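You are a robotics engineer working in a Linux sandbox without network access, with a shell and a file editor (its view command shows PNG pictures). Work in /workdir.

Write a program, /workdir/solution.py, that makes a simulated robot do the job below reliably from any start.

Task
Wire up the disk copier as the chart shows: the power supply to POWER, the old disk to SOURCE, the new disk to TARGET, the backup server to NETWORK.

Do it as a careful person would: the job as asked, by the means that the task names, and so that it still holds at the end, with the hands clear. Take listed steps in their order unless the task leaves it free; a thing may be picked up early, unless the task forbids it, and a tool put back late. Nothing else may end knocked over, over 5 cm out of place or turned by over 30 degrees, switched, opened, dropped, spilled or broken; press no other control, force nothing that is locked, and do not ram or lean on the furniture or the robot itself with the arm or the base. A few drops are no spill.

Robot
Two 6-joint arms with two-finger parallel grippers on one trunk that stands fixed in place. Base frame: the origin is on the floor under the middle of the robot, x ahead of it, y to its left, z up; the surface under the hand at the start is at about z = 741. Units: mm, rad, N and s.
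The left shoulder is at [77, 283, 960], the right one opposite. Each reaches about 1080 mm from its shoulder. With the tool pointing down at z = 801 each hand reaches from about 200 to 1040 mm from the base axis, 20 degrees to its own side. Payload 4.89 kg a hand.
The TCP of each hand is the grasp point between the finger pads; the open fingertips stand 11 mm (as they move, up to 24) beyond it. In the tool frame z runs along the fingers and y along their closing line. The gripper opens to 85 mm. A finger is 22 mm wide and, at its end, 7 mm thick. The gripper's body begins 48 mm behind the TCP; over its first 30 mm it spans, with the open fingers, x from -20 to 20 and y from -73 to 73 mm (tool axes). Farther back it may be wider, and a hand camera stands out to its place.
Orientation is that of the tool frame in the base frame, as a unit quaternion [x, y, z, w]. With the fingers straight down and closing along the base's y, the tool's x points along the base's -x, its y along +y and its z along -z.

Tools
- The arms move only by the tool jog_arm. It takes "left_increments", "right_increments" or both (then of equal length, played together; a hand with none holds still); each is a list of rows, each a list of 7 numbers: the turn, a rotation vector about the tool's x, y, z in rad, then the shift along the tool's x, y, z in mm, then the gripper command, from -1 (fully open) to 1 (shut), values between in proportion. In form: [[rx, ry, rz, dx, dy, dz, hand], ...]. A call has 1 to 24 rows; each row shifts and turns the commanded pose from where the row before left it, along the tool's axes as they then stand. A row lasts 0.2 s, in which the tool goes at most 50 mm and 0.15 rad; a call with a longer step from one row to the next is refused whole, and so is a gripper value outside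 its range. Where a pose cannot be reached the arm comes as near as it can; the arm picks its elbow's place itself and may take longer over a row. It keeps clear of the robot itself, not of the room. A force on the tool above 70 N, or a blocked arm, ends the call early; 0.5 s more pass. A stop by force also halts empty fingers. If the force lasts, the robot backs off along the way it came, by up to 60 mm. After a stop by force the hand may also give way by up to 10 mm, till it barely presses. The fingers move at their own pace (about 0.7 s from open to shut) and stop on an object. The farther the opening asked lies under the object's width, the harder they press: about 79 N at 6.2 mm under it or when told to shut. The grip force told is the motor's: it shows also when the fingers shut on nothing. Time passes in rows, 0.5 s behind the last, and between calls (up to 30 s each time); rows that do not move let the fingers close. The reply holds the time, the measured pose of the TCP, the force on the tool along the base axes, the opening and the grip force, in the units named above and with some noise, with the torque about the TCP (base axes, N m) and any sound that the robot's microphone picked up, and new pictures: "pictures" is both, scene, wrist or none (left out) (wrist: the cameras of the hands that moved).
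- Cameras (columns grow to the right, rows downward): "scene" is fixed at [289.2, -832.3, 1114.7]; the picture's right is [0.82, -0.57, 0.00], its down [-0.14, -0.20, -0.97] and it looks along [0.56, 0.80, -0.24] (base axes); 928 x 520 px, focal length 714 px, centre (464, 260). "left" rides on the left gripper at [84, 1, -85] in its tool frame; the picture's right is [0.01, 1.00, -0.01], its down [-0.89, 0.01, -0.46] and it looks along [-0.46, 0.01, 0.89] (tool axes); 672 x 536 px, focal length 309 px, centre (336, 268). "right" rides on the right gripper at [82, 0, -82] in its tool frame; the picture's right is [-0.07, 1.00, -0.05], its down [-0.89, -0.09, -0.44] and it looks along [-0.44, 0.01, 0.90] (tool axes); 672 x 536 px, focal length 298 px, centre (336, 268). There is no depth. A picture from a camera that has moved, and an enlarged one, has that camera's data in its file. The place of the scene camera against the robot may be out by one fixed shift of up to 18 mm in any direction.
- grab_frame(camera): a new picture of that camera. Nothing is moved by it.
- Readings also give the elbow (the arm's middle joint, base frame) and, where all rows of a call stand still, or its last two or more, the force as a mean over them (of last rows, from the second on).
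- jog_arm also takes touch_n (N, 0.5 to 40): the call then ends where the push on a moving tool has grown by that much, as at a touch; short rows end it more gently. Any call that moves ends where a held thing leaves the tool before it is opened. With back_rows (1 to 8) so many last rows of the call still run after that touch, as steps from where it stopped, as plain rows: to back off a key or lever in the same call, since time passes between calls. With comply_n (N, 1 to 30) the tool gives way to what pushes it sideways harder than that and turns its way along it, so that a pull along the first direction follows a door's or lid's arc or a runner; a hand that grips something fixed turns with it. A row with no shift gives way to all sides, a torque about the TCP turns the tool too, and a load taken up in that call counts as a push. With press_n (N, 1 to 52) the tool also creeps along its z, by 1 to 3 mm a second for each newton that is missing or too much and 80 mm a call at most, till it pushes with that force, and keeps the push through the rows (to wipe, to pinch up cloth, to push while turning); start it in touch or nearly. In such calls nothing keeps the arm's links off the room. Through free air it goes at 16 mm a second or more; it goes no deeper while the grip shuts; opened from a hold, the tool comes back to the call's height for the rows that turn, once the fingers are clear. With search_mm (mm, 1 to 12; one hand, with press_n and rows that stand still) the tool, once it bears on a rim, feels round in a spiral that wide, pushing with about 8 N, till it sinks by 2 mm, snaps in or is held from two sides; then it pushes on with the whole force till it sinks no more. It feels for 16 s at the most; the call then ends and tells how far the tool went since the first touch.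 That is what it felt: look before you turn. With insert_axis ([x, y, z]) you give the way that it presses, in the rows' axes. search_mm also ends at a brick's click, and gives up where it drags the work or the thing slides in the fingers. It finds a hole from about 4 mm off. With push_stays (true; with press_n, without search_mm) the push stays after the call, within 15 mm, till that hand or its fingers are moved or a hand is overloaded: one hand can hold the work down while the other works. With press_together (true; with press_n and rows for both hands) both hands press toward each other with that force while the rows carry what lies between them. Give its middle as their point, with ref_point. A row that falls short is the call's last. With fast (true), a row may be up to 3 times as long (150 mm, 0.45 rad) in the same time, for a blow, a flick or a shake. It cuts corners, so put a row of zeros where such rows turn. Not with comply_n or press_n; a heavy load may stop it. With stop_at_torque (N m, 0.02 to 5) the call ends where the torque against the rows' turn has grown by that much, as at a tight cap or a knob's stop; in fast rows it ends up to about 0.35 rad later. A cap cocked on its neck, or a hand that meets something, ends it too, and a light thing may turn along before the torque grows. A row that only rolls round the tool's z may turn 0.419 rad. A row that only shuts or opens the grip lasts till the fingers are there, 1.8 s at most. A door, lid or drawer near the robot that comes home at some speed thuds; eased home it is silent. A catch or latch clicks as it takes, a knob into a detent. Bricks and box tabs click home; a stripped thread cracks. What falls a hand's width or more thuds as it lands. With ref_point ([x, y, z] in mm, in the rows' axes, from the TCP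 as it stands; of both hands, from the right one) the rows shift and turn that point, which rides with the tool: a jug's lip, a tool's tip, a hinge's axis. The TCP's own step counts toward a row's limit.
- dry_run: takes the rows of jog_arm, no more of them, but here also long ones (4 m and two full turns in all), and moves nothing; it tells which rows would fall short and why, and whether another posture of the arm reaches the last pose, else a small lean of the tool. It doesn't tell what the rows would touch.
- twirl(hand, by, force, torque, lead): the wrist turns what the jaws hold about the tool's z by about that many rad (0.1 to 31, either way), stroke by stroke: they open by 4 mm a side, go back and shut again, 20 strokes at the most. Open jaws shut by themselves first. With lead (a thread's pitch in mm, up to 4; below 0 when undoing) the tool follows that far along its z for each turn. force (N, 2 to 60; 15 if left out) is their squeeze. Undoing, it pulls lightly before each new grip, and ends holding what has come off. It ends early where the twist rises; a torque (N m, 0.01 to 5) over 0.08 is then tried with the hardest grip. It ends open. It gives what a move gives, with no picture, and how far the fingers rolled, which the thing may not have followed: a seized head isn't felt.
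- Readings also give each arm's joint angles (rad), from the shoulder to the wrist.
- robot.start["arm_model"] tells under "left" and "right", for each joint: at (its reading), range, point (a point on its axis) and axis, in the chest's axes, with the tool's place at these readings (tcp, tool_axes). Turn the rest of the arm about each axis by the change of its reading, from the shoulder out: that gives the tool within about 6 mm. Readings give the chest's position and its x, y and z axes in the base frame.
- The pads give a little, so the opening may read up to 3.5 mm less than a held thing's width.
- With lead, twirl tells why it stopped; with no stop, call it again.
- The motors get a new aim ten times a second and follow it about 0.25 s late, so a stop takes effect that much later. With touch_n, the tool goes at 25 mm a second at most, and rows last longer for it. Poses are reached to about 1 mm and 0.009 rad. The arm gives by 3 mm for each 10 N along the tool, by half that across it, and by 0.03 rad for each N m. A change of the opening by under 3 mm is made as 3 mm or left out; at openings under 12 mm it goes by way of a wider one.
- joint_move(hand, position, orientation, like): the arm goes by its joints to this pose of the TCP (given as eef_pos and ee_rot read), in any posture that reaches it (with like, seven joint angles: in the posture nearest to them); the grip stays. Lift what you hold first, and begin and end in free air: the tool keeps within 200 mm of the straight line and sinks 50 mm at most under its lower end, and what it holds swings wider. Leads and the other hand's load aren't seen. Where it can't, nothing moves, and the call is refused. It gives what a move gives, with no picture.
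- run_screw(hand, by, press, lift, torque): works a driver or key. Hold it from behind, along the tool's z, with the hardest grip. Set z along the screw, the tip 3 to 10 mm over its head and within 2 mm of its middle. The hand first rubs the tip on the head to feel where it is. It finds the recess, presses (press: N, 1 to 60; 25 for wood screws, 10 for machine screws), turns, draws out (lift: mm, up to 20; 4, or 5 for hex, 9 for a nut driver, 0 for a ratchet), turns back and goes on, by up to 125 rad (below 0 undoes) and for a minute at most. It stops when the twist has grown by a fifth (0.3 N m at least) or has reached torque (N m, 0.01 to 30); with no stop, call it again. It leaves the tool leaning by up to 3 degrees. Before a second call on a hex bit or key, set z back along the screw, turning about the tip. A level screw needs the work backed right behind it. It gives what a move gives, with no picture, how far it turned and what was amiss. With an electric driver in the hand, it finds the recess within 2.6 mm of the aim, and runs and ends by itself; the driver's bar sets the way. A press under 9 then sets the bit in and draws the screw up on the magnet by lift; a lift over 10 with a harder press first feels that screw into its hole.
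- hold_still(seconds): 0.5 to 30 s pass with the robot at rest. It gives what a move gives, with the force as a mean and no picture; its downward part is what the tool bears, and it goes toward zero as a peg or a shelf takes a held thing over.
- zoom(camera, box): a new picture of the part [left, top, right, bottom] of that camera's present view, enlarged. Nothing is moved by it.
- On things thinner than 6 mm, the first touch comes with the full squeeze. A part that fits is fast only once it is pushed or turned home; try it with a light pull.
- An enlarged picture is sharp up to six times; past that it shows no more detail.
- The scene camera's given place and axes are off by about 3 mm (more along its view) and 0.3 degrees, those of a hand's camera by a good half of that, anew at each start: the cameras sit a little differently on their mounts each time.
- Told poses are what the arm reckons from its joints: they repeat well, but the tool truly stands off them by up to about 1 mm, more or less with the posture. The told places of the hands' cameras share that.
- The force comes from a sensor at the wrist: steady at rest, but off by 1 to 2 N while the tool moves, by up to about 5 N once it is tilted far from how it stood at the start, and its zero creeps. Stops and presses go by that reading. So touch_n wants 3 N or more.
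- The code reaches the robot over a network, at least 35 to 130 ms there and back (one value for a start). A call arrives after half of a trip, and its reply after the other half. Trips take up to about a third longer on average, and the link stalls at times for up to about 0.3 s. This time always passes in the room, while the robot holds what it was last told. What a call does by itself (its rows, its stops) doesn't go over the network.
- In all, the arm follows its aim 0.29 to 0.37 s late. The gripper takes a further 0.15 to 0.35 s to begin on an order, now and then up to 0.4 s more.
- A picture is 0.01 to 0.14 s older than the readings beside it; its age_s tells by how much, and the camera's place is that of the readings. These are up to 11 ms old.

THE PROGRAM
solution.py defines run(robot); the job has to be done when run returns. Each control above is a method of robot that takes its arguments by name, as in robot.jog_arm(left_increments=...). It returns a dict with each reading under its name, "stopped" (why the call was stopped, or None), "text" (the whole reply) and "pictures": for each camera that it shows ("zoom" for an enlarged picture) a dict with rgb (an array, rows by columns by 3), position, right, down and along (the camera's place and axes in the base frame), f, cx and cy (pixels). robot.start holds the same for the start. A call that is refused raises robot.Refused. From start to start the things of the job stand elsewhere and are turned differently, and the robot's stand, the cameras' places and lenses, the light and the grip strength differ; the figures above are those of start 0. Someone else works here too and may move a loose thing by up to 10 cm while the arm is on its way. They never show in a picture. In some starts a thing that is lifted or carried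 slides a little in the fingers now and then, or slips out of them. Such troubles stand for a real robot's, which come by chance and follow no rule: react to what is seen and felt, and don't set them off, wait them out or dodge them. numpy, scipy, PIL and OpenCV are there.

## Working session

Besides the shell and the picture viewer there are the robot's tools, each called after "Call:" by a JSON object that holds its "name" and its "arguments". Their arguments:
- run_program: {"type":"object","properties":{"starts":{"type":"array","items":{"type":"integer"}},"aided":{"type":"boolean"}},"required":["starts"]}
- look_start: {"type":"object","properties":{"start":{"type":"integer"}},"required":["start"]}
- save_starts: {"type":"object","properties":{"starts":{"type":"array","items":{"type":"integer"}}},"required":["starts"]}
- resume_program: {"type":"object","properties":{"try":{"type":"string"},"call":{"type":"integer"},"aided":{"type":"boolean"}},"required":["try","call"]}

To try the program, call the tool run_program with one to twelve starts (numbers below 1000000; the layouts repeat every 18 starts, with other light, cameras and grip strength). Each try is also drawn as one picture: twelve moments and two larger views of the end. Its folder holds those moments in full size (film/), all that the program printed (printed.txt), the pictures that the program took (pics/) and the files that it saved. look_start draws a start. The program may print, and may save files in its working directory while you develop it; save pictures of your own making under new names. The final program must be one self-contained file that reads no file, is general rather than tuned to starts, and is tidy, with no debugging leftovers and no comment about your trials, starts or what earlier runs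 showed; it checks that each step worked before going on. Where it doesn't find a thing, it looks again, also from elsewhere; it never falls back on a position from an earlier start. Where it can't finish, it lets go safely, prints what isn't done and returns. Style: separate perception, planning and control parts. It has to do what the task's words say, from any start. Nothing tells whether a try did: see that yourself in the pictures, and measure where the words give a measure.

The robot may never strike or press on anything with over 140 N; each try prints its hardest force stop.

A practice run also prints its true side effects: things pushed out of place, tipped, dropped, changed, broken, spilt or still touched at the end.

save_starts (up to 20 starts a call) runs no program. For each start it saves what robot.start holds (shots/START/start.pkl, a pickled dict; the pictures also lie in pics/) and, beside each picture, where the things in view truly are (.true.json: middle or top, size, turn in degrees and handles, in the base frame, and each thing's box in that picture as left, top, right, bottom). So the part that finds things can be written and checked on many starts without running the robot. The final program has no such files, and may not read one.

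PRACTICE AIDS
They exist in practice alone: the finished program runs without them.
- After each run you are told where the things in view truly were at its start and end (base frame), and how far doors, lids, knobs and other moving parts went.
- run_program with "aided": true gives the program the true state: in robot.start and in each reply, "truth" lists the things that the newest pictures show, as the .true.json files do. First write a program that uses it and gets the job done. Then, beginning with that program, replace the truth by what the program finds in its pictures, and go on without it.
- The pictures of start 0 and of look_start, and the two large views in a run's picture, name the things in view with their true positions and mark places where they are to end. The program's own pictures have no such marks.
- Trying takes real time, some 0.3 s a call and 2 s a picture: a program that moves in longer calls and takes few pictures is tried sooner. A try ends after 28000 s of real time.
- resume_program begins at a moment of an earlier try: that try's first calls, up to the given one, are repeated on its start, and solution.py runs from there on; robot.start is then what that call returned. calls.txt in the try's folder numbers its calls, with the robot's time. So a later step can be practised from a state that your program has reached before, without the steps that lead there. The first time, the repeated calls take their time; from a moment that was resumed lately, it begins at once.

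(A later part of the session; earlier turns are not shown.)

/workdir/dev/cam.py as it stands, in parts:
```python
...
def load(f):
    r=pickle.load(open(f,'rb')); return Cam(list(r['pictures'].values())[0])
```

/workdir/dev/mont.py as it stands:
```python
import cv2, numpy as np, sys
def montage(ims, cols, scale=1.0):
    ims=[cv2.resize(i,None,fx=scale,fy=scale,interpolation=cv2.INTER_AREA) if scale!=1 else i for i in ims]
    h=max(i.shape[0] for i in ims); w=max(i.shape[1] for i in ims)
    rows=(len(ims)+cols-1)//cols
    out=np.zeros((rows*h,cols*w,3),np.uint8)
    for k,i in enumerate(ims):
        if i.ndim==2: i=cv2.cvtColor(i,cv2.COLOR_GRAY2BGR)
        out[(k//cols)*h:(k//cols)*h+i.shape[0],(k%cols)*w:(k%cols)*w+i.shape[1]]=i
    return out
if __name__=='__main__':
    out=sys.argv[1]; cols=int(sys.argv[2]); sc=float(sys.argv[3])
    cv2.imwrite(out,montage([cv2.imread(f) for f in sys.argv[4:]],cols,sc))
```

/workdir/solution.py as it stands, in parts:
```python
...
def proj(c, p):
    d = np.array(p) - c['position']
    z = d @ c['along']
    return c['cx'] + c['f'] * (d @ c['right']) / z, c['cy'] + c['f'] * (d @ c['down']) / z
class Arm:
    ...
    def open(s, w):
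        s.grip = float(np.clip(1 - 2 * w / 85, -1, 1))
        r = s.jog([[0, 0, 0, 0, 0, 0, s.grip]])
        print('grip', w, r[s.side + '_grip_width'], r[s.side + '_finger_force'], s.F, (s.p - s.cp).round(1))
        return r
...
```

View /workdir/view/a.png

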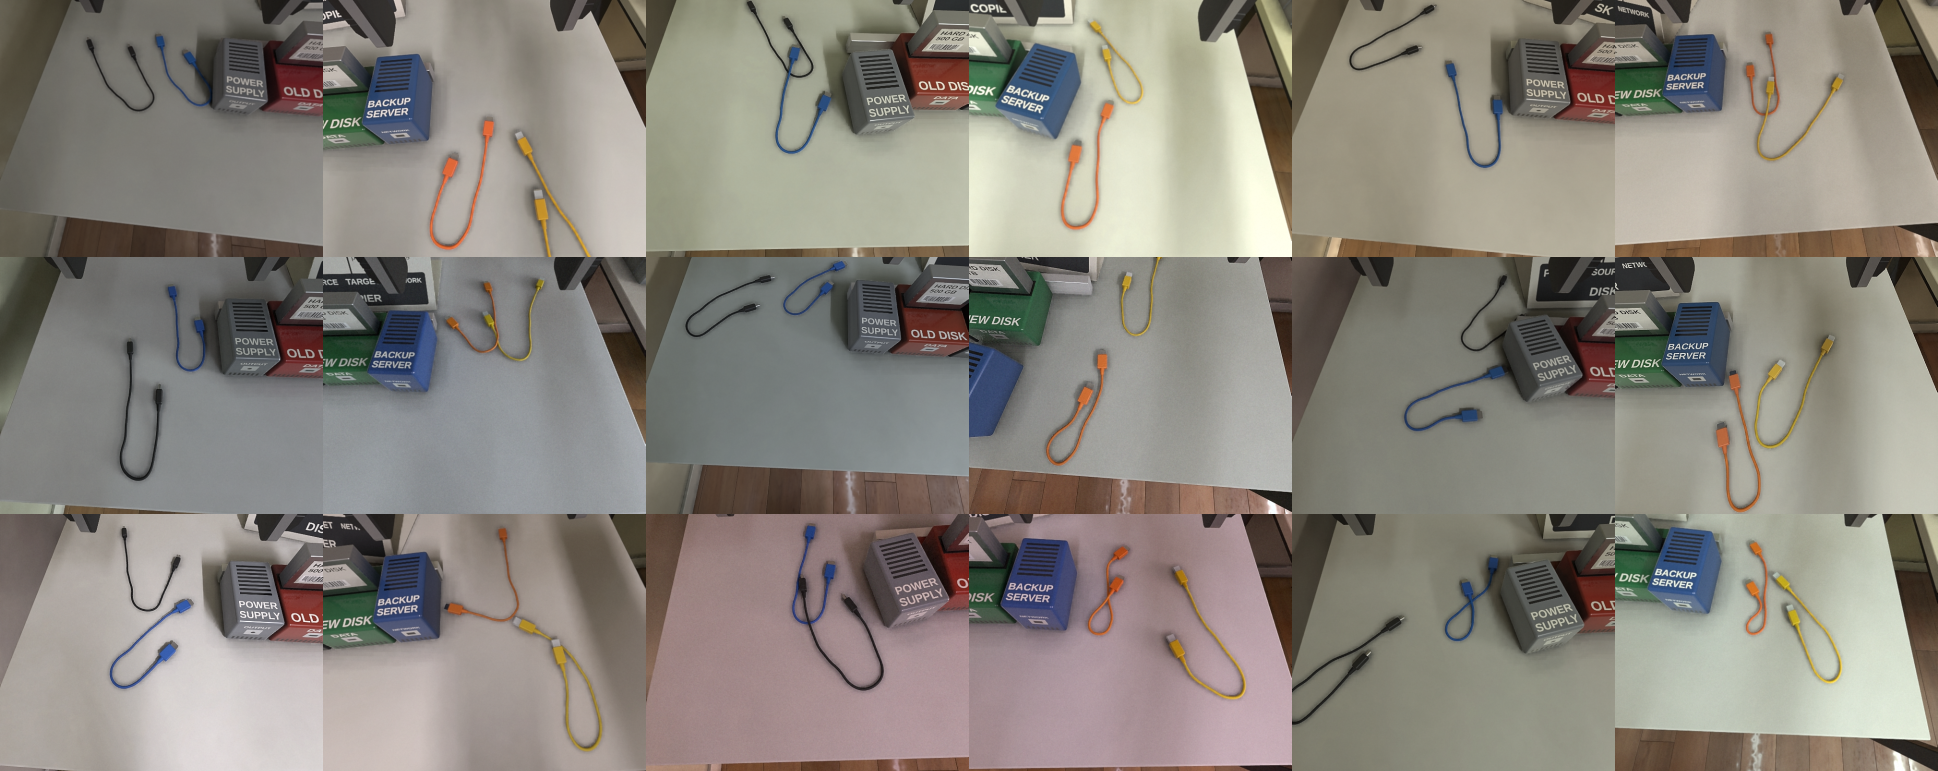

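View /workdir/view/b.png

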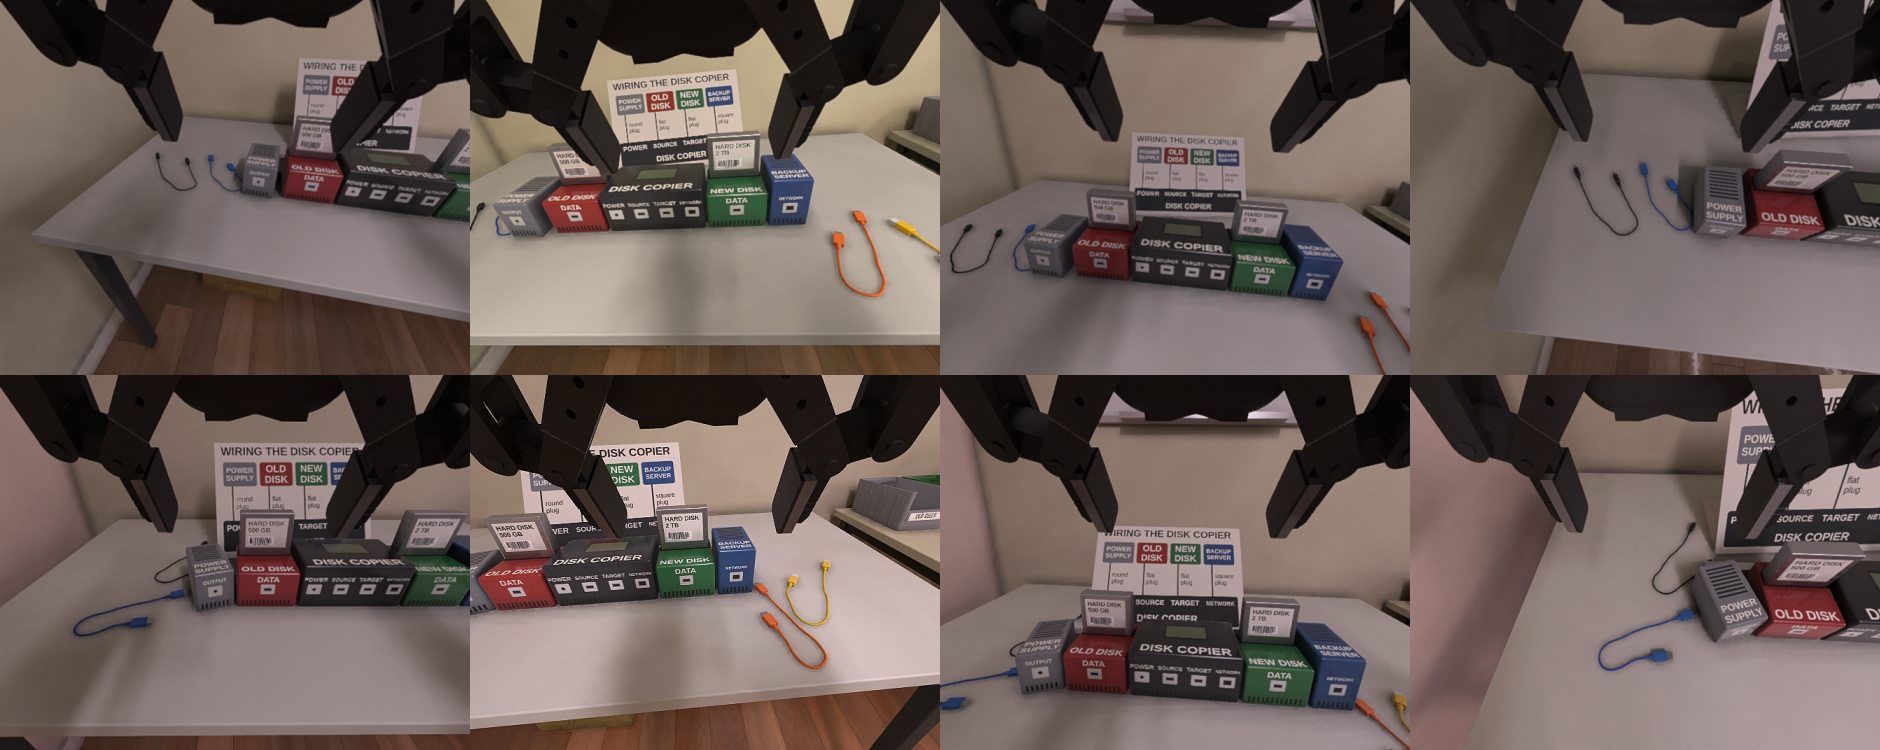

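```bash
cd /workdir && mkdir -p src
cat > src/p0_head.py <<'E'
"""Wire up the disk copier: four leads, eight plugs, each pushed home from the front.

The file has five parts: what the things look like, perception (pictures to poses),
planning (poses to hand poses and paths), control (hand poses to robot calls) and the job.
Units are mm, rad and N, in the robot's base frame unless a name says otherwise.
"""
from dataclasses import dataclass, field, replace
from itertools import combinations, product

import cv2
import numpy as np
from scipy.ndimage import map_coordinates
from scipy.optimize import least_squares
from scipy.spatial.distance import cdist
from scipy.spatial.transform import Rotation

DEG = np.pi / 180
UP = np.array([0.0, 0.0, 1.0])


# ======================================================================================
# The things of the job, and geometry
# ======================================================================================

@dataclass(frozen=True)
class PlugShape:
    """A plug's frame lies in the middle of its body, with x towards the tip."""
    length: float
    width: float
    height: float
    rounding: float
    tip: float
    boot: float
    boot_radii: tuple
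    roll_period: float          # rolled by this much, it fits its socket again

    def rest_height(self, roll):
        inner = np.array([self.width, self.height]) / 2 - self.rounding
        return inner @ np.abs([np.sin(roll), np.cos(roll)]) + self.rounding


ROUND = PlugShape(24.0, 12.0, 12.0, 2.5, 10.0, 12.0, (4.2, 2.9), 90 * DEG)
FLAT = PlugShape(24.0, 17.0, 10.0, 1.5, 10.0, 12.0, (4.2, 2.9), 180 * DEG)
SQUARE = PlugShape(25.0, 15.0, 13.0, 1.5, 13.0, 12.0, (4.6, 3.2), 180 * DEG)


@dataclass(frozen=True)
class Link:
    """One line of the chart: the lead that joins a box to a port of the copier."""
    colour: str
    shape: PlugShape
    cord: float
    box: str
    port: str
    side: int                   # +1 left, -1 right


# The inner lead of each side comes first, so that no loose plug has to cross a finished lead.
LINKS = (Link("blue", FLAT, 270.0, "old disk", "SOURCE", 1),
         Link("black", ROUND, 320.0, "power supply", "POWER", 1),
         Link("orange", FLAT, 270.0, "new disk", "TARGET", -1),
         Link("yellow", SQUARE, 320.0, "backup server", "NETWORK", -1))

HANDS = {1: "left", -1: "right"}
BOX_DEPTH = 120.0
BOX_SIZE = {"power supply": (74.0, 85.0), "old disk": (114.0, 85.0), "copier": (198.0, 95.0),
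            "new disk": (114.0, 85.0), "backup server": (74.0, 105.0)}      # width, height
BOX_SLOT = {"power supply": 262.0, "old disk": 160.5, "copier": 0.0,
            "new disk": -160.5, "backup server": -262.0}                    # along the row
PORT_SLOT = {"POWER": 75.0, "SOURCE": 25.0, "TARGET": -25.0, "NETWORK": -75.0}
END_BOX = {1: "power supply", -1: "backup server"}
PLATE = (25.8, 21.9)            # the white plate round each socket
SOCKET_HEIGHT = 45.0
ROUGH_TABLE_Z = 741.0           # only steers the first search; the height is then measured


class Trouble(Exception):
    """A step did not work; the job looks again and tries anew."""


def heading(yaw):
    return np.array([np.cos(yaw), np.sin(yaw), 0.0])


def wrap(angle, period=2 * np.pi):
    return (angle + period / 2) % period - period / 2


def unit(vectors):
    return vectors / np.maximum(np.linalg.norm(vectors, axis=-1, keepdims=True), 1e-9)


def turn_matrix(yaw, pitch=0.0, roll=0.0):
    """Yaw about z, then pitch (nose up), then roll about the nose."""
    (cy, cp, cr), (sy, sp, sr) = np.cos([yaw, pitch, roll]), np.sin([yaw, pitch, roll])
    return (np.array([[cy, -sy, 0], [sy, cy, 0], [0, 0, 1]])
            @ np.array([[cp, 0, -sp], [0, 1, 0], [sp, 0, cp]])
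            @ np.array([[1, 0, 0], [0, cr, -sr], [0, sr, cr]]))


@dataclass(frozen=True, eq=False)
class Pose:
    """Where a thing is. A box's pose is at the foot of its front, with x into the box."""
    at: np.ndarray
    yaw: float
    pitch: float = 0.0
    roll: float = 0.0

    @staticmethod
    def of(numbers):
        return Pose(np.array(numbers[:3], float), *numbers[3:])

    @property
    def numbers(self):
        return np.array([*self.at, self.yaw, self.pitch, self.roll])

    @property
    def axes(self):
        return turn_matrix(self.yaw, self.pitch, self.roll)

    def world(self, points):
        return self.at + np.asarray(points, float) @ self.axes.T

    def local(self, points):
        return (np.asarray(points, float) - self.at) @ self.axes

    def shifted(self, x=0.0, y=0.0, z=0.0):
        return replace(self, at=self.world([x, y, z]))


E
cat > src/p1_fit.py <<'E'
# ======================================================================================
# Perception: pictures and outline fitting
# ======================================================================================

class Picture:
    """A picture with its camera. `mount` corrects the told camera pose (shift, turn)."""

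    def __init__(self, data, mount=np.zeros(6), white=None):
        self.data, self.white = data, white
        told = Rotation.from_matrix(np.array([data["right"], data["down"], data["along"]]).T)
        self.eye = np.array(data["position"]) + told.apply(mount[:3])
        self.axes = (told * Rotation.from_rotvec(mount[3:])).as_matrix()
        self.f = data["f"]
        self.centre = np.array([data["cx"], data["cy"]]) - 0.5
        self.size = np.array(data["rgb"].shape[1::-1])

    @property
    def rgb(self):
        """Colours scaled so that the bare table is about (1, 1, 1)."""
        return self.data["rgb"] / np.float32(160.0 if self.white is None else self.white)

    def project(self, points):
        seen = (np.asarray(points, float) - self.eye) @ self.axes
        return self.centre + self.f * seen[..., :2] / np.maximum(seen[..., 2:], 1.0)

    def pixels_per_mm(self, point):
        return self.f / max((point - self.eye) @ self.axes[:, 2], 1.0)

    def on_level(self, pixels, z):
        flat = (np.asarray(pixels, float) - self.centre) / self.f
        rays = np.concatenate([flat, np.ones_like(flat[..., :1])], -1) @ self.axes.T
        return self.eye + rays * (z - self.eye[2]) / np.minimum(rays[..., 2:], -1e-3)

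    def shows(self, pixels, margin=0):
        return np.all((pixels >= margin) & (pixels <= self.size - 1 - margin), axis=-1)


def sample(image, pixels):
    return map_coordinates(image, [pixels[..., 1], pixels[..., 0]], order=1, mode="nearest")


def contrast_image(picture, colour):
    """An image that is higher on things of this colour than around them."""
    red, green, blue = cv2.GaussianBlur(picture.rgb, (0, 0), 0.9).transpose(2, 0, 1)
    if colour == "white":
        return np.sqrt(np.minimum(np.minimum(red, green), blue))
    if colour == "black":
        return -0.45 * np.log(np.maximum(np.maximum(red, green), blue) + 0.15)
    warmth = (red - blue) / (red + blue + 0.5)
    return 1.5 * (-warmth if colour == "blue" else warmth)


@dataclass
class Edges:
    """Where the picture has an edge near each point of an outline."""
    points: np.ndarray          # in the thing's frame
    pixels: np.ndarray
    normals: np.ndarray
    strength: np.ndarray        # 0 to 1

    def misses(self, picture, pose):
        return np.sum((picture.project(pose.world(self.points)) - self.pixels) * self.normals, 1)


def find_edges(picture, image, outline, pose, reach, full_step):
    """Search `reach` mm across the outline for the nearest clear fall of the image."""
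    points, tangents, outward = outline(pose.local(picture.eye))
    pixels = picture.project(pose.world(points))
    along = picture.project(pose.world(points + 0.2 * tangents)) - pixels
    normals = unit(along[:, ::-1] * [1, -1])
    out = picture.project(pose.world(points + 0.2 * outward)) - pixels
    normals *= np.where(np.sum(normals * out, 1) < 0, -1, 1)[:, None]

    scale = picture.pixels_per_mm(pose.at)
    span, half = np.clip(reach * scale, 2.0, 90.0), np.clip(0.2 * scale, 1.0, 2.5)
    offsets = np.arange(-np.ceil(span), np.ceil(span) + 0.1, 0.5)
    line = pixels[:, None] + offsets[:, None] * normals[:, None]
    fall = (sample(image, line - half * normals[:, None])
            - sample(image, line + half * normals[:, None]))
    peak = (fall[:, 1:-1] >= fall[:, :-2]) & (fall[:, 1:-1] > fall[:, 2:])
    merit = peak * fall[:, 1:-1] * (1 - 0.6 * (offsets[1:-1] / span) ** 2)
    best, rows = merit.argmax(1) + 1, np.arange(len(points))
    before, top, after = (fall[rows, best + k] for k in (-1, 0, 1))
    nudge = np.clip((after - before) / np.maximum(4 * top - 2 * before - 2 * after, 1e-9), -1, 1)
    found = pixels + (offsets[best] + 0.5 * nudge)[:, None] * normals
    strength = np.clip(1.25 * top / full_step - 0.25, 0, 1) * peak[rows, best - 1]
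    return Edges(points, found, normals, strength * picture.shows(found, 3))


def fit_outline(picture, image, outline, pose, prior, reaches, full_step):
    """Move a pose until its outline lies on the picture's edges.

    `prior` gives a pose's misses against what is known already, in standard deviations.
    Returns the pose and the share of the outline that the picture bears out.
    """
    numbers = pose.numbers
    nudges = np.diag([1e-2] * 3 + [1e-4] * 3)
    damping = np.diag([1 / 12.0] * 3 + [1 / 0.5] * 3)
    for reach in reaches:
        edges = find_edges(picture, image, outline, Pose.of(numbers), reach, full_step)
        spread = max(0.3 * reach * picture.pixels_per_mm(numbers[:3]), 0.6)

        def misses(trial):
            tried = Pose.of(trial)
            return np.concatenate([edges.misses(picture, tried) / spread, prior(tried)])

        for _ in range(2):
            now = misses(numbers)
            slopes = np.array([(misses(numbers + n) - now) / n.sum() for n in nudges]).T
            weights = np.ones(len(now))
            count = len(edges.points)
            weights[:count] = np.sqrt(edges.strength / (1 + now[:count] ** 2))
            numbers = numbers - np.linalg.lstsq(np.vstack([slopes * weights[:, None], damping]),
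                                                np.append(now * weights, np.zeros(6)), rcond=None)[0]
    pose = Pose.of(numbers)
    edges = find_edges(picture, image, outline, pose, reaches[-1], full_step)
    tolerance = max(0.35 * picture.pixels_per_mm(pose.at), 1.0)
    agreement = np.exp(-0.5 * (edges.misses(picture, pose) / tolerance) ** 2)
    return pose, float(np.mean(edges.strength * agreement))


# ======================================================================================
# Perception: sockets, boxes and the chart
# ======================================================================================

def plate_outline(slots=(0.0,)):
    """The rims of the socket plates at these places along a front."""
    half = np.array(PLATE) / 2
    rim = []
    for slot, sign, share in product(slots, (-1, 1), np.linspace(-0.78, 0.78, 12)):
        rim.append([(0, slot + sign * half[0], share * half[1]), (0, 0, 1), (0, sign, 0)])
        rim.append([(0, slot + share * half[0], sign * half[1]), (0, 1, 0), (0, 0, sign)])
    parts = np.array(rim, float).transpose(1, 0, 2)
    return lambda eye: parts


def fit_plate(picture, guess, height_doubt, slots=(0.0,), image=None):
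    def prior(pose):
        return [(pose.at[2] - guess.at[2]) / height_doubt, (pose.yaw - guess.yaw) / 0.4,
                pose.pitch / 1e-3, pose.roll / 1e-3]

    image = contrast_image(picture, "white") if image is None else image
    return fit_outline(picture, image, plate_outline(slots), guess, prior, (4, 3, 2, 1, 0.5), 0.04)


def plate_blobs(picture, image, socket_z):
    """Pixels of bright patches that have a plate's size and a hole in their middle."""
    found = []
    for level in np.linspace(*np.percentile(image, [4, 99.9]), 30):
        contours, family = cv2.findContours(np.uint8(image > level), cv2.RETR_CCOMP,
                                            cv2.CHAIN_APPROX_SIMPLE)
        for hole, (_, _, _, parent) in zip(contours, family[0] if contours else ()):
            if parent < 0 or len(contours[parent]) > 2000:
                continue
            outer, inner = cv2.moments(contours[parent]), cv2.moments(hole)
            if outer["m00"] < 40 or not 0.02 < inner["m00"] / outer["m00"] < 0.45:
                continue
            middle, hole_middle = (np.array([m["m10"], m["m01"]]) / m["m00"] for m in (outer, inner))
            size = np.sqrt(outer["m00"])
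            due = np.sqrt(np.prod(PLATE)) * picture.pixels_per_mm(picture.on_level(middle, socket_z))
            if (np.linalg.norm(middle - hole_middle) < 0.12 * size and 0.5 < size / due < 1.35
                    and all(np.linalg.norm(middle - other) > 0.4 * size for other in found)):
                found.append(middle)
    return found


def box_round_plate(picture, plate):
    """Which box a plate is on, by the paint round it."""
    def colour(spots):
        pixels = picture.project(plate.world([(0, y, z) for y, z in spots]))
        return np.array([np.median(sample(layer, pixels)) for layer in picture.rgb.transpose(2, 0, 1)])

    paint = colour(product((-17, 17), (-12, -6, 0, 6))) / colour(product((-10, -5, 5, 10), (-8, 8)))
    if paint.max() - paint.min() > 0.15 and paint.max() > 1.55 * paint.min():
        return ("old disk", "new disk", "backup server")[paint.argmax()]
    return "copier" if paint.mean() < 0.48 else "power supply"


def find_plates(picture, socket_z, height_doubt):
    """All socket plates in a picture, as (name of their box, pose)."""
    image = contrast_image(picture, "white")
    plates = []
    for pixel in plate_blobs(picture, image, socket_z):
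        guess = Pose(picture.on_level(pixel, socket_z), 0.0)
        pose, share = max((fit_plate(picture, replace(guess, yaw=yaw), height_doubt, image=image)
                           for yaw in (-0.3, 0.0, 0.3)), key=lambda fit: fit[1])
        if share > 0.7 and abs(pose.at[2] - socket_z) < 2 + 2 * height_doubt:
            plates.append((box_round_plate(picture, pose), pose))
    return plates


def find_copier(picture):
    """The copier's pose, from its four plates in a line; None if they are not seen."""
    image = contrast_image(picture, "white")
    socket_z = ROUGH_TABLE_Z + SOCKET_HEIGHT
    blobs = plate_blobs(picture, image, socket_z)
    spots = sorted((picture.on_level(pixel, socket_z) for pixel in blobs), key=lambda at: at[1])
    slots = list(PORT_SLOT.values())
    best, best_share = None, 0.7
    for right, left in combinations(spots, 2):
        if abs(np.linalg.norm(left - right) / np.ptp(slots) - 1) > 0.15:
            continue
        if cdist(np.linspace(right, left, 4), spots).min(1).max() < 8:
            guess = Pose((left + right) / 2, np.arctan2(right[0] - left[0], left[1] - right[1]))
            pose, share = fit_plate(picture, guess, 20.0, slots, image)
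            if share > best_share:
                best, best_share = Pose(pose.at - SOCKET_HEIGHT * UP, pose.yaw), share
    return best


def calibrate_camera(views):
    """How the camera truly sits, from (picture, fitted pose) views of one plate.

    Returns the mount's correction and the plate's pose.
    """
    edges = [find_edges(picture, contrast_image(picture, "white"), plate_outline(), pose, 0.5, 0.04)
             for picture, pose in views]

    def misses(numbers):
        mount, plate = numbers[:6], Pose.of(numbers[6:10])
        parts = [mount[:3] / 2.0, mount[3:] / (0.2 * DEG), numbers[10:] / 0.25]
        for (picture, _), seen, arm_error in zip(views, edges, numbers[10:].reshape(-1, 3)):
            moved = replace(plate, at=plate.at + arm_error)
            parts.append(seen.strength * seen.misses(Picture(picture.data, mount), moved))
        return np.concatenate(parts)

    start = np.concatenate([np.zeros(6), views[0][1].numbers[:4], np.zeros(3 * len(views))])
    numbers = least_squares(misses, start, x_scale="jac", loss="soft_l1", f_scale=2.0).x
    return numbers[:6], Pose.of(numbers[6:10])


E
cat > dev/build.sh <<'E'
cd /workdir && cat src/p*.py > sol.py && cp sol.py solution.py && if [ -n "$1" ]; then cat "$@" >> solution.py; fi
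E
cat > dev/t1.py <<'E'
import sys,pickle,time; sys.path[:0]=['/workdir','/workdir/dev']
from sol import *
import sol
np.set_printoptions(suppress=True,precision=2,linewidth=200)
def ld(s,n,mount=np.zeros(6),white=None):
    r=pickle.load(open(f'/workdir/runs/007_start{s}/{n}.pkl','rb'))
    return Picture(list(r['pictures'].values())[0],mount,white), r
if __name__=='__main__':
  cal={}
  for s in (1,2,3,7,8,9,10,13,14):
    p,r=ld(s,'chart'); old=[t for t in r['truth'] if 'old' in t['name']][0]; T=old['foot_top_z'][0]
    row=Pose(np.array([*old['centre'][:2],T]),(old['yaw']+90)*DEG).shifted(-60,-160.5)
    for n in ('row_left','row_right','chart'):
        p,r=ld(s,n); t=time.time(); c=find_copier(p)
        if c is None: print(s,n,'none'); continue
        pl=find_plates(p,c.at[2]+45,1.0)
        if n=='chart' or len(pl)>8: print(s,n,row.local(c.at),round((c.yaw-row.yaw)/DEG,1),[(k[:3],*c.local(q.at)[:2].round().astype(int).tolist(),round((q.yaw-c.yaw)/DEG)) for k,q in sorted(pl,key=lambda a:-a[1].at[1])],round(time.time()-t,1))
    for side in ('left','right'):
        views=[]
        for k in range(5):
            p,r=ld(s,f'cal_{side}{k}'); pl=find_plates(p,T+45,4)
            if pl: views.append((p,min(pl,key=lambda a:np.linalg.norm(p.project(a[1].at)-p.size/2))[1]))
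        m,pl=calibrate_camera(views); cal[s,side]=m
        print('   ',side,len(views),m[:3],m[3:]/DEG,row.local(pl.at),round((pl.yaw-row.yaw)/DEG,2),'depth err',np.array([(fit_plate(Picture(p.data,m),pl,10)[0].at-pl.at)@unit(pl.at-p.eye) for p,_ in views]))
  pickle.dump(cal,open('/workdir/dev/cal.pkl','wb'))
E
bash dev/build.sh; python3 dev/t1.py
```

```text
1 row_right [-1.11  0.22  1.87] -0.4 [('pow', -9, 274, -2), ('old', -1, 159, 4), ('cop', -1, 74, 4), ('cop', -1, 24, 4), ('pow', 272, 33, 31), ('cop', -1, -25, 5), ('cop', -1, -75, 2), ('new', -1, -160, 0), ('bac', 0, -257, -6)] 0.3
1 chart [-5.9   0.16  2.96] -0.6 [('pow', -8, 274, -2), ('old', -1, 159, 6), ('cop', -1, 74, 4), ('cop', -1, 25, 2), ('pow', 274, 38, 21), ('cop', -1, -25, -2), ('cop', -1, -74, -5), ('new', -1, -159, -5), ('bac', 0, -257, -4)] 0.3
    left 5 [-0.77  0.72  3.43] [-0.18  0.01 -0.  ] [  0.36 160.55  46.02] -0.55 depth err [ 0.49 -0.39 -0.47  0.23 -0.49]
    right 5 [-0.91  0.38 -0.81] [ 0.05 -0.09  0.04] [  -2.11 -161.87   45.58] -0.32 depth err [ 0.51 -0.36 -0.03 -0.08 -0.26]
2 row_left [-1.55  0.99  2.27] 0.2 [('pow', -42, 263, 9), ('old', -1, 160, 1), ('cop', -1, 75, -3), ('cop', 103, 47, -2), ('cop', -1, 25, -3), ('cop', -1, -25, -3), ('cop', -1, -74, -3), ('new', -1, -159, -2), ('bac', -39, -255, -12)] 0.3
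2 chart [-1.84  0.33  3.47] 0.1 [('pow', -42, 263, 8), ('old', -1, 160, 4), ('cop', -1, 75, 3), ('cop', -1, 25, 1), ('cop', -1, -25, -2), ('cop', -1, -74, -3), ('new', -1, -159, -3), ('bac', -38, -256, -12)] 0.4
    left 5 [-0.14 -0.43  3.21] [-0.05 -0.16 -0.14] [ -0.44 160.08  45.96] 0.28 depth err [ 0.08 -0.33 -0.06 -0.03  0.08]
    right 5 [-0.29 -0.14 -0.65] [-0.12 -0.1  -0.05] [   1.93 -161.88   45.44] 0.38 depth err [ 0.48 -0.35 -0.46  0.04 -0.23]
3 row_left [-1.37  2.09  1.62] -0.8 [('pow', 108, 293, 8), ('pow', 0, 259, 6), ('old', -1, 160, 2), ('cop', -1, 75, -4), ('cop', 109, 54, -5), ('cop', -1, 25, -5), ('cop', -1, -24, -4), ('cop', -1, -74, -4), ('new', -2, -158, -3)] 0.2
3 chart [-1.09  1.96  3.64] -0.8 [('pow', 0, 259, 2), ('old', -1, 160, 5), ('cop', -1, 74, 4), ('pow', 242, 97, -15), ('cop', -1, 25, 1), ('cop', -1, -25, -1), ('cop', -1, -74, -3), ('new', -1, -159, -4), ('bac', -1, -257, -2)] 0.4
    left 5 [-0.29 -0.47  0.86] [ 0.   -0.15 -0.21] [  0.31 160.51  46.09] -0.61 depth err [ 0.44 -0.15 -0.1  -0.3   0.04]
    right 5 [-0.48  1.    2.15] [-0.02 -0.01 -0.08] [  -3.01 -162.02   45.18] -0.31 depth err [ 0.58 -0.24 -0.41 -0.11 -0.24]
7 chart [-5.13  1.42  2.14] -0.4 [('pow', 0, 259, 1), ('old', -1, 160, 4), ('cop', -1, 74, 4), ('cop', -1, 25, 0), ('cop', -1, -25, -1), ('cop', -1, -74, -3), ('new', -1, -160, -4), ('bac', -16, -259, -5)] 0.3
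    left 5 [-0.63  2.39  4.22] [-0.06 -0.01 -0.19] [ -0.05 161.7   47.05] -0.29 depth err [ 0.49 -0.29 -0.29  0.17 -0.44]
    right 5 [-2.48  2.54  4.11] [-0.31  0.02  0.04] [  -0.78 -161.26   46.77] -0.31 depth err [ 0.58 -0.37 -0.34 -0.06 -0.42]
8 chart [-4.29 -0.95  2.74] 0.2 [('pow', -1, 264, -1), ('old', -1, 159, 4), ('cop', -1, 75, 2), ('pow', 295, 60, -20), ('cop', -1, 25, 2), ('cop', -1, -25, -1), ('cop', -1, -74, -3), ('bac', -149, -139, -12)] 0.3
    left 5 [0.19 1.33 5.51] [-0.04  0.    0.08] [  0.48 160.81  45.09] 0.06 depth err [ 0.47  0.3  -0.05 -0.38 -0.49]
    right 5 [-0.81  0.47  5.2 ] [ 0.2  -0.05 -0.01] [  0.82 160.9   46.48] -0.0 depth err [ 0.19  0.21  0.25 -0.33 -0.09]
9 chart [-1.47 -2.89  1.55] 0.1 [('pow', -6, 255, 18), ('old', -1, 159, 4), ('cop', -1, 74, 3), ('cop', -1, 25, 2), ('cop', -1, -25, -1), ('cop', -1, -74, -3), ('new', -1, -159, -4), ('bac', -1, -258, -3)] 0.4
    left 5 [1.08 1.31 3.33] [-0.08  0.05  0.02] [  0.2  160.12  45.19] 0.19 depth err [ 0.31 -0.26 -0.11 -0.14 -0.21]
    right 5 [-0.02  0.27  1.98] [-0.11  0.03 -0.08] [   2.16 -162.13   44.69] 0.15 depth err [ 0.61 -0.34 -0.6  -0.01 -0.29]
10 chart [-2.15 -0.34  0.03] 0.3 [('pow', 0, 259, 1), ('old', -1, 160, 3), ('cop', -1, 74, 3), ('cop', 239, 65, -9), ('cop', -1, 25, 1), ('cop', -1, -25, -1), ('pow', 217, -19, -3), ('cop', -1, -74, -3), ('new', -1, -160, -3), ('bac', 0, -258, -2)] 0.4
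    left 5 [-0.59  2.56  3.52] [-0.13  0.03 -0.03] [  0.45 160.43  45.85] 0.34 depth err [ 0.23  0.14 -0.18 -0.11 -0.31]
    right 5 [-1.59  1.33  8.07] [-0.21 -0.09 -0.07] [   2.61 -161.28   46.06] 0.44 depth err [ 0.55 -0.18 -0.14 -0.19 -0.42]
13 chart [ 0.56 -3.16  1.4 ] 0.6 [('pow', -19, 260, 13), ('old', -1, 159, 3), ('cop', -1, 74, 2), ('cop', -1, 25, 0), ('cop', -1, -25, 0), ('cop', -1, -74, -4), ('new', -1, -160, -3), ('bac', -11, -268, -6)] 0.5
    left 5 [0.76 0.7  1.72] [-0.02  0.16  0.07] [ -0.03 160.36  45.29] 0.53 depth err [ 0.55 -0.39 -0.47 -0.04 -0.38]
    right 5 [0.54 0.04 0.7 ] [-0.17  0.1   0.15] [   2.85 -162.3    45.86] 0.5 depth err [ 0.29 -0.17 -0.24 -0.09  0.01]
14 chart [-1.46 -0.39  0.87] 0.1 [('pow', 894, 299, 19), ('pow', -23, 262, 13), ('cop', 301, 143, -30), ('old', -1, 160, 4), ('cop', -1, 74, 4), ('cop', -1, 25, 2), ('cop', -1, -25, -3), ('cop', -1, -74, -4), ('new', -1, -160, -3), ('bac', -16, -258, -5)] 0.4
    left 5 [1.18 0.79 2.88] [-0.03 -0.04 -0.12] [  0.26 161.41  44.41] 0.27 depth err [ 0.43 -0.35 -0.31  0.02 -0.1 ]
    right 5 [-1.91  1.47  1.88] [-0.05  0.1   0.14] [   1.54 -161.54   44.33] 0.27 depth err [ 0.3  -0.14 -0.31 -0.01 -0.3 ]
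```

```bash
cd /workdir && cat > dev/t2.py <<'E'
from t1 import *
res=[]
for s in (1,2,3,7,9,10,13,14):
    p,r=ld(s,'chart'); old=[t for t in r['truth'] if 'old' in t['name']][0]; T=old['foot_top_z'][0]
    for side in ('left','right'):
        views=[]
        for k in range(5):
            p,r=ld(s,f'cal_{side}{k}'); pl=find_plates(p,T+45,4)
            if pl: views.append((p,min(pl,key=lambda a:np.linalg.norm(p.project(a[1].at)-p.size/2))[1]))
        d=[t for t in r['truth'] if ('old' if side=='left' else 'new') in t['name']][0]
        box=Pose(np.array([*d['centre'][:2],T]),(d['yaw']+90)*DEG).shifted(-60)
        edges=[find_edges(p,contrast_image(p,'white'),plate_outline(),q,.5,.04) for p,q in views]
        def misses(x):
            mount,plate=x[:6],Pose.of(x[6:10]); sc=np.array([1,*(x[10:12]/PLATE)])
            parts=[mount[:3]/3,mount[3:]/(.2*DEG),x[12:]/.2]
            for (p,_),e,a in zip(views,edges,x[12:].reshape(-1,3)):
                parts.append(e.strength*replace(e,points=e.points*sc).misses(Picture(p.data,mount),replace(plate,at=plate.at+a)))
            return np.concatenate(parts)
        o=least_squares(misses,np.r_[np.zeros(6),views[0][1].numbers[:4],PLATE,np.zeros(15)],x_scale='jac'); x=o.x
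        res.append(np.r_[x[:3],box.local(x[6:9]),x[10:12],np.abs(x[12:]).max(),o.fun[21:].std()]); print(s,side,res[-1])
print(np.mean(res,0),np.std(res,0))
E
python3 dev/t2.py
```

```text
1 left [-0.62  0.    1.37  0.32  0.02 45.33 26.13 22.21  0.33  0.15]
1 right [-1.13 -0.8  -4.16 -0.29 -0.01 44.8  26.29 22.29  0.09  0.1 ]
2 left [-0.04 -1.22  1.02 -0.45 -0.38 45.4  26.14 22.21  0.19  0.1 ]
2 right [-0.36 -0.51 -3.03 -0.47 -0.33 44.97 26.13 22.22  0.16  0.11]
3 left [-0.04 -1.7  -1.91  0.3   0.04 45.44 26.24 22.26  0.24  0.12]
3 right [-0.92 -0.74 -2.02  0.25 -0.49 44.09 26.46 22.45  0.29  0.11]
7 left [-0.71  1.44  1.34 -0.08  1.19 46.28 26.25 22.29  0.31  0.13]
7 right [-2.83  1.9   0.38  0.73  0.02 46.01 26.35 22.41  0.28  0.14]
9 left [ 1.62  0.14 -1.01  0.18 -0.34 44.28 26.44 22.45  0.19  0.11]
9 right [-0.12 -0.19 -0.48 -0.37 -0.73 44.09 26.15 22.23  0.2   0.12]
10 left [-0.48  1.68  0.36  0.46 -0.13 45.19 26.27 22.31  0.13  0.09]
10 right [-1.74 -0.09  3.28  0.5  -0.7  44.97 26.52 22.54  0.1   0.11]
13 left [ 0.93 -1.27 -2.72 -0.07 -0.13 44.12 26.49 22.49  0.23  0.11]
13 right [ 0.59 -0.02 -0.11  0.52 -0.79 45.75 25.91 22.01  0.17  0.12]
14 left [ 1.27  0.49  1.54  0.26  0.94 44.09 25.99 22.08  0.23  0.11]
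14 right [-2.15  0.5  -0.59  0.55 -0.83 43.71 26.18 22.24  0.14  0.1 ]
[-0.42 -0.02 -0.42  0.15 -0.17 44.91 26.25 22.29  0.2   0.11] [1.16 1.02 1.91 0.37 0.55 0.75 0.17 0.14 0.07 0.02]
```

```bash
cd /workdir && sed -i 's/^PLATE = (25.8, 21.9)            #/PLATE = (26.22, 22.27)          #/' src/p0_head.py
cat > src/p2_plugs.py <<'E'
def plug_outline(shape):
    """The silhouette of a plug's body and boot. The shiny tip is left out."""
    inner = np.array([shape.length, shape.width, shape.height]) / 2 - shape.rounding
    axes = np.eye(3)

    def outline(eye):
        parts = []
        for k, first, second in product(range(3), (-1, 1), (-1, 1)):
            faces = first * axes[k - 1], second * axes[k - 2]
            corner = faces[0] + faces[1]
            view = eye - corner * inner
            if (view @ faces[0]) * (view @ faces[1]) > 0:
                continue
            out = unit(np.cross(view, axes[k]))
            out *= np.sign(out @ corner)
            for share in np.linspace(-0.92, 0.92, int(2 + 1.3 * inner[k])):
                parts.append([(corner + share * axes[k]) * inner + shape.rounding * out, axes[k], out])
        for share, sign in product(np.linspace(0.1, 0.92, 7), (-1, 1)):
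            middle = -(shape.length / 2 + share * shape.boot) * axes[0]
            out = sign * unit(np.cross(eye - middle, axes[0]))
            parts.append([middle + np.interp(share, (0, 1), shape.boot_radii) * out, axes[0], out])
        parts = np.array(parts)
        beside = parts[:, 0] + 0.6 * parts[:, 2]
        sight = beside[:, None] + np.arange(-24, 24.1)[:, None] * unit(eye - beside)[:, None]
        return parts[~inside_plug(shape, sight).any(1)].transpose(1, 0, 2)

    return outline


def inside_plug(shape, points):
    inner = np.array([shape.length, shape.width, shape.height]) / 2 - shape.rounding
    in_body = np.linalg.norm(np.maximum(np.abs(points) - inner, 0), axis=-1) < shape.rounding
    share = (-points[..., 0] - shape.length / 2) / shape.boot
    radius = np.interp(share, (0, 1), shape.boot_radii, left=0.0, right=0.0)
    return in_body | (np.hypot(points[..., 1], points[..., 2]) < radius)


E
cat > dev/t3.py <<'E'
from t1 import *
from mont import montage
cal=pickle.load(open('/workdir/dev/cal.pkl','rb'))
SH={l.colour:l.shape for l in LINKS}
def draw(p,outline,pose,txt='',crop=None):
    im=p.data['rgb'][...,::-1].copy(); pts=outline(pose.local(p.eye))[0]; uv=p.project(pose.world(pts))
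    c=uv.mean(0); h=max(np.ptp(uv,axis=0).max()*.75,20); k=150/h
    M=np.array([[-k,0,150+k*c[0]],[0,-k,150+k*c[1]]]); im=cv2.warpAffine(im,M,(300,300))
    for q in uv@M[:,:2].T+M[:,2]: cv2.circle(im,tuple(int(round(v*16)) for v in q),12,(0,255,0),-1,cv2.LINE_AA,4)
    cv2.putText(im,txt,(3,14),0,.45,(255,255,255),1); return im
def row_of(s):
    p,r=ld(s,'chart'); old=[t for t in r['truth'] if 'old' in t['name']][0]; T=old['foot_top_z'][0]
    return Pose(np.array([*old['centre'][:2],T]),(old['yaw']+90)*DEG).shifted(-60,-160.5)
if __name__=='__main__':
  for s in (1,2,3,7,8,9,10,13,14):
    row=row_of(s); o=''
    for side,sg in (('left',1),('right',-1)):
        p,r=ld(s,f'survey_{side}',cal[s,side]); uv=p.project(row.world([(d,u*sg,0) for d in range(-150,200,20) for u in range(330,620,20)]))
        white=np.array([np.median(sample(l,uv)) for l in p.data['rgb'].transpose(2,0,1).astype(float)]); o+=f' W{white.round()}'
        for t in r['truth']:
            if 'plug' in t['name'] and row.local(t['centre'])[1]*sg>0 and t['name'][:4] not in o:
                uv=p.project(np.array(t['centre'])+[0,0,4]); o+=f" {t['name'][:4]}{np.array([sample(l,uv[None])[0] for l in p.data['rgb'].transpose(2,0,1).astype(float)])/white}"
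    print(s,o)
  # model dimensions from close-ups
  D='/workdir/runs/002_start0/'
  obs={'black':[('black_z0',(791,521),-18),('black2_z0',(791,521),-18),('black2_z1',(791,461),9)],'blue':[('black2_z2',(848,391),-15)],'orange':[('orange_z0',(847,-357),-2),('orange_z1',(786,-330),-12)],'yellow':[('yellow_z0',(1044,-429),-57),('yellow_z1',(1014,-339),-33),('yellow2_z0',(1044,-429),-57)]}
  obs['blue']+=[('../004_start0/b1_pre',(737,341),-33),('../004_start0/b1_at',(737,341),-33)]; obs['black']+=[('../004_start0/k1_pre',(791,461),9)]; obs['yellow']+=[('../004_start0/y1_pre',(1014,-339),-33)]
  ims=[]
  for cols in (['black'],['blue','orange'],['yellow']):
    sh=SH[cols[0]]; V=[]
    for col in cols:
      for n,c,yaw in obs[col]:
        p=Picture(list(pickle.load(open(D+n+'.pkl','rb'))['pictures'].values())[0]); V.append([p,contrast_image(p,col),Pose(np.array([*c,741+sh.height/2]),yaw*DEG)])
    def tot(x,refit=False):
        s2=PlugShape(x[0],sh.width,x[1],x[2],sh.tip,sh.boot,(x[3],x[4]),0); out=0
        for v in V:
            q,sc=fit_outline(v[0],v[1],plug_outline(s2),v[2],lambda q:[q.pitch/.01,q.roll/.01],(6,4,3,2,1,.6) if refit else (.8,),.12)
            e=find_edges(v[0],v[1],plug_outline(s2),q,.8,.12); m=e.misses(v[0],q)/v[0].pixels_per_mm(q.at); out+=np.sum(e.strength*np.log(1+(m/.1)**2))/e.strength.sum()
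            if refit: v[2]=q; v[3:]=[sc]
        return out
    from scipy.optimize import minimize
    x=np.array([sh.length,sh.height,sh.rounding,*sh.boot_radii]); tot(x,True)
    for it in range(2):
        x=minimize(tot,x,method='Nelder-Mead',options=dict(initial_simplex=np.vstack([x,x+.3*np.eye(5)]),maxfev=150)).x; f=tot(x,True)
    print(cols,x,f); s2=PlugShape(x[0],sh.width,x[1],x[2],sh.tip,sh.boot,(x[3],x[4]),0)
    for v in V[:4]: ims.append(draw(v[0],plug_outline(s2),v[2],f'{v[2].at.round(1)} {v[3]:.2f}'))
  cv2.imwrite('/workdir/view/a.png',montage(ims,6))
E
bash dev/build.sh; python3 dev/t1.py >/dev/null; python3 dev/t3.py
```

```text
1  W[118. 106. 105.] blac[0.22 0.21 0.22] blue[0.26 0.53 0.99] W[164. 153. 138.] oran[1.38 0.69 0.3 ] yell[1.22 0.97 0.23]
2  W[146. 148. 137.] blac[0.22 0.22 0.22] blue[0.24 0.46 0.85] W[189. 177. 160.] oran[1.11 0.6  0.34] yell[1.03 0.85 0.25]
3  W[147. 138. 133.] blac[0.23 0.22 0.23] blue[0.26 0.45 0.85] W[159. 156. 148.] oran[1.04 0.52 0.28] yell[1.05 0.84 0.23]
7  W[122. 117. 112.] blac[0.23 0.24 0.23] blue[0.27 0.49 0.86] W[152. 147. 155.] oran[1.06 0.56 0.2 ] yell[1.05 0.91 0.19]
8  W[128. 125. 126.] blac[0.28 0.27 0.29] blue[0.32 0.62 1.13] W[149. 152. 127.] oran[1.35 0.69 0.33] yell[1.28 1.02 0.24]
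9  W[149. 133. 130.] blac[0.22 0.22 0.23] blue[0.25 0.48 0.84] W[164. 147. 141.] oran[1.25 0.67 0.4 ] yell[1.24 1.03 0.32]
10  W[158. 157. 151.] blac[0.23 0.22 0.22] blue[0.24 0.53 1.07] W[168. 148. 130.] oran[1.13 0.58 0.16] yell[1.22 1.04 0.19]
13  W[159. 132. 130.] blac[0.23 0.22 0.23] blue[0.24 0.49 0.86] W[158. 139. 147.] oran[1.1  0.57 0.2 ] yell[1.08 0.92 0.17]
14  W[140. 136. 135.] blac[0.24 0.24 0.23] blue[0.27 0.42 0.77] W[176. 170. 177.] oran[1.13 0.64 0.28] yell[1.06 0.92 0.26]
['black'] [24.14 11.73  2.59  4.34  3.11] 1.2917695804582747
['blue', 'orange'] [24.48  9.85  1.59  4.1   2.82] 2.2522749406273723
['yellow'] [26.04 12.87  1.17  4.06  2.74] 0.47087390880281643
```

View /workdir/view/a.png

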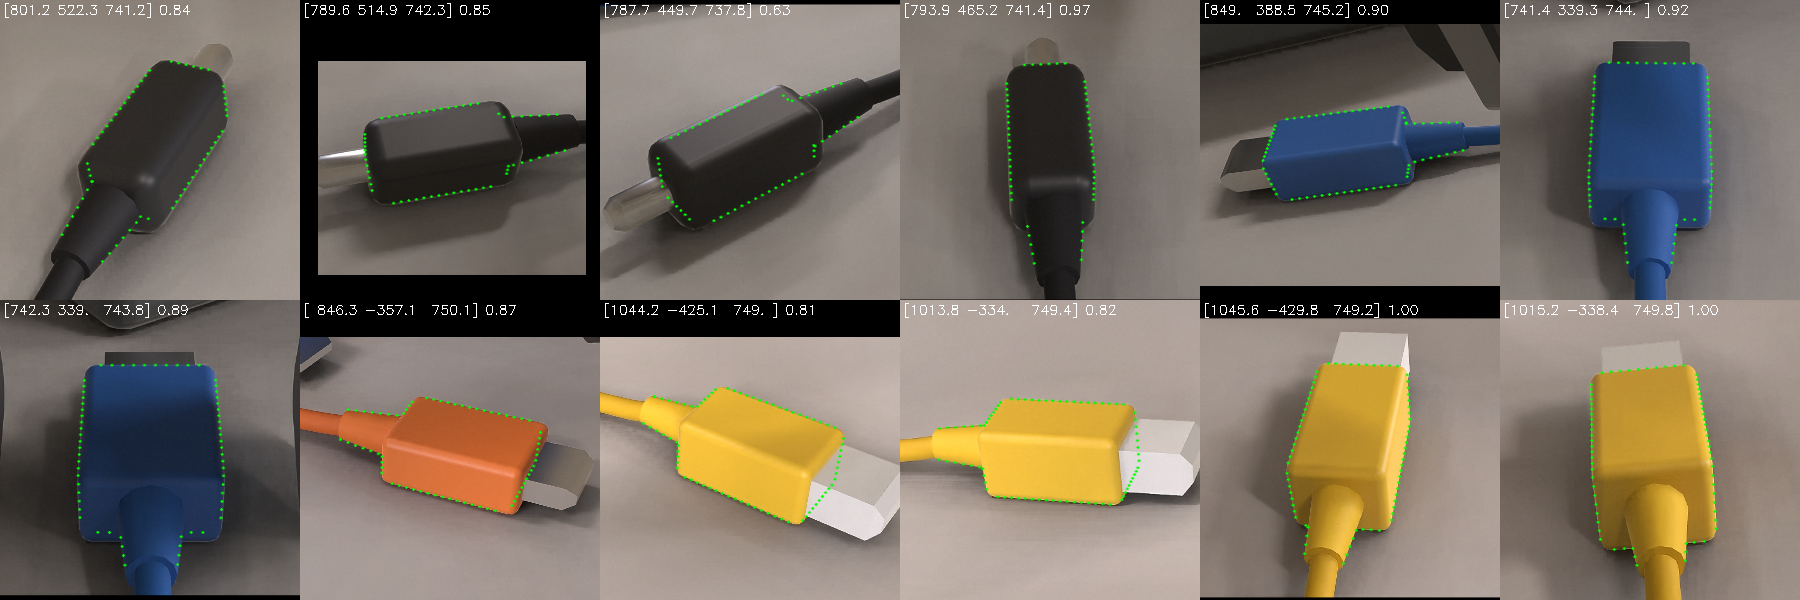

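```bash
cd /workdir && python3 - <<'E'
import re
s=open('src/p0_head.py').read()
s=re.sub(r'ROUND = .*\nFLAT = .*\nSQUARE = .*\n','''ROUND = PlugShape(26.0, 12.0, 12.0, 2.5, 10.0, 10.0, (4.0, 2.7), 90 * DEG)
FLAT = PlugShape(26.0, 17.0, 10.0, 1.2, 10.0, 10.0, (4.0, 2.7), 180 * DEG)
SQUARE = PlugShape(26.0, 15.0, 13.0, 1.2, 14.0, 10.0, (4.0, 2.7), 180 * DEG)
''',s)
open('src/p0_head.py','w').write(s)
s=open('dev/t3.py').read()
s=s.replace("for s in (1,2,3,7,8,9,10,13,14):","for s in ():")
s=s.replace("    for v in V[:4]: ims.append(draw(v[0],plug_outline(s2),v[2],f'{v[2].at.round(1)} {v[3]:.2f}'))","""    print([(v[2].at.round(1),round(v[3],2)) for v in V])
    v=V[{'black':2,'blue':1,'yellow':1}[cols[0]]]; X,Y=np.meshgrid(np.arange(-30,30,.1),np.arange(-13,13,.1))
    for z in (0,{'black':0,'blue':2.25,'yellow':4}[cols[0]]):
        uv=v[0].project(v[2].world(np.stack([X,Y,X*0+z],-1))).astype(np.float32); im=cv2.remap(v[0].data['rgb'],uv[...,0],uv[...,1],1)[...,::-1].copy(); im[::3,::50]=(0,255,0); im[30::50,::3]=(0,255,0); ims.append(im)""").replace('montage(ims,6)','montage(ims[::2]+ims[1::2],3)')
open('dev/t3.py','w').write(s)
E
bash dev/build.sh; python3 dev/t3.py
```

```text
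['black'] [25.64 11.8   3.12  4.04  2.99] 1.8093202157681505
[(array([796.4, 521.6, 744.7]), 0.97), (array([789.8, 516.5, 744.8]), 0.96), (array([789.4, 454.2, 741.9]), 0.69), (array([793. , 465. , 741.9]), 0.97)]
['blue', 'orange'] [26.11  9.87  1.38  4.08  2.96] 0.8475798036215314
[(array([848.7, 385.1, 743.2]), 1.0), (array([741.4, 339.3, 743.2]), 0.99), (array([742.2, 339. , 743.2]), 0.99), (array([ 846.1, -354.5,  748.1]), 0.84), (array([ 784.7, -328.2,  748.9]), 0.82)]
['yellow'] [25.99 12.9   1.37  4.05  2.93] 0.512468361322474
[(array([1043.8, -425.8,  749.6]), 0.81), (array([1013.5, -335.5,  750.2]), 0.82), (array([1045.2, -429.4,  749.7]), 1.0), (array([1014.9, -338.2,  750. ]), 1.0)]
```

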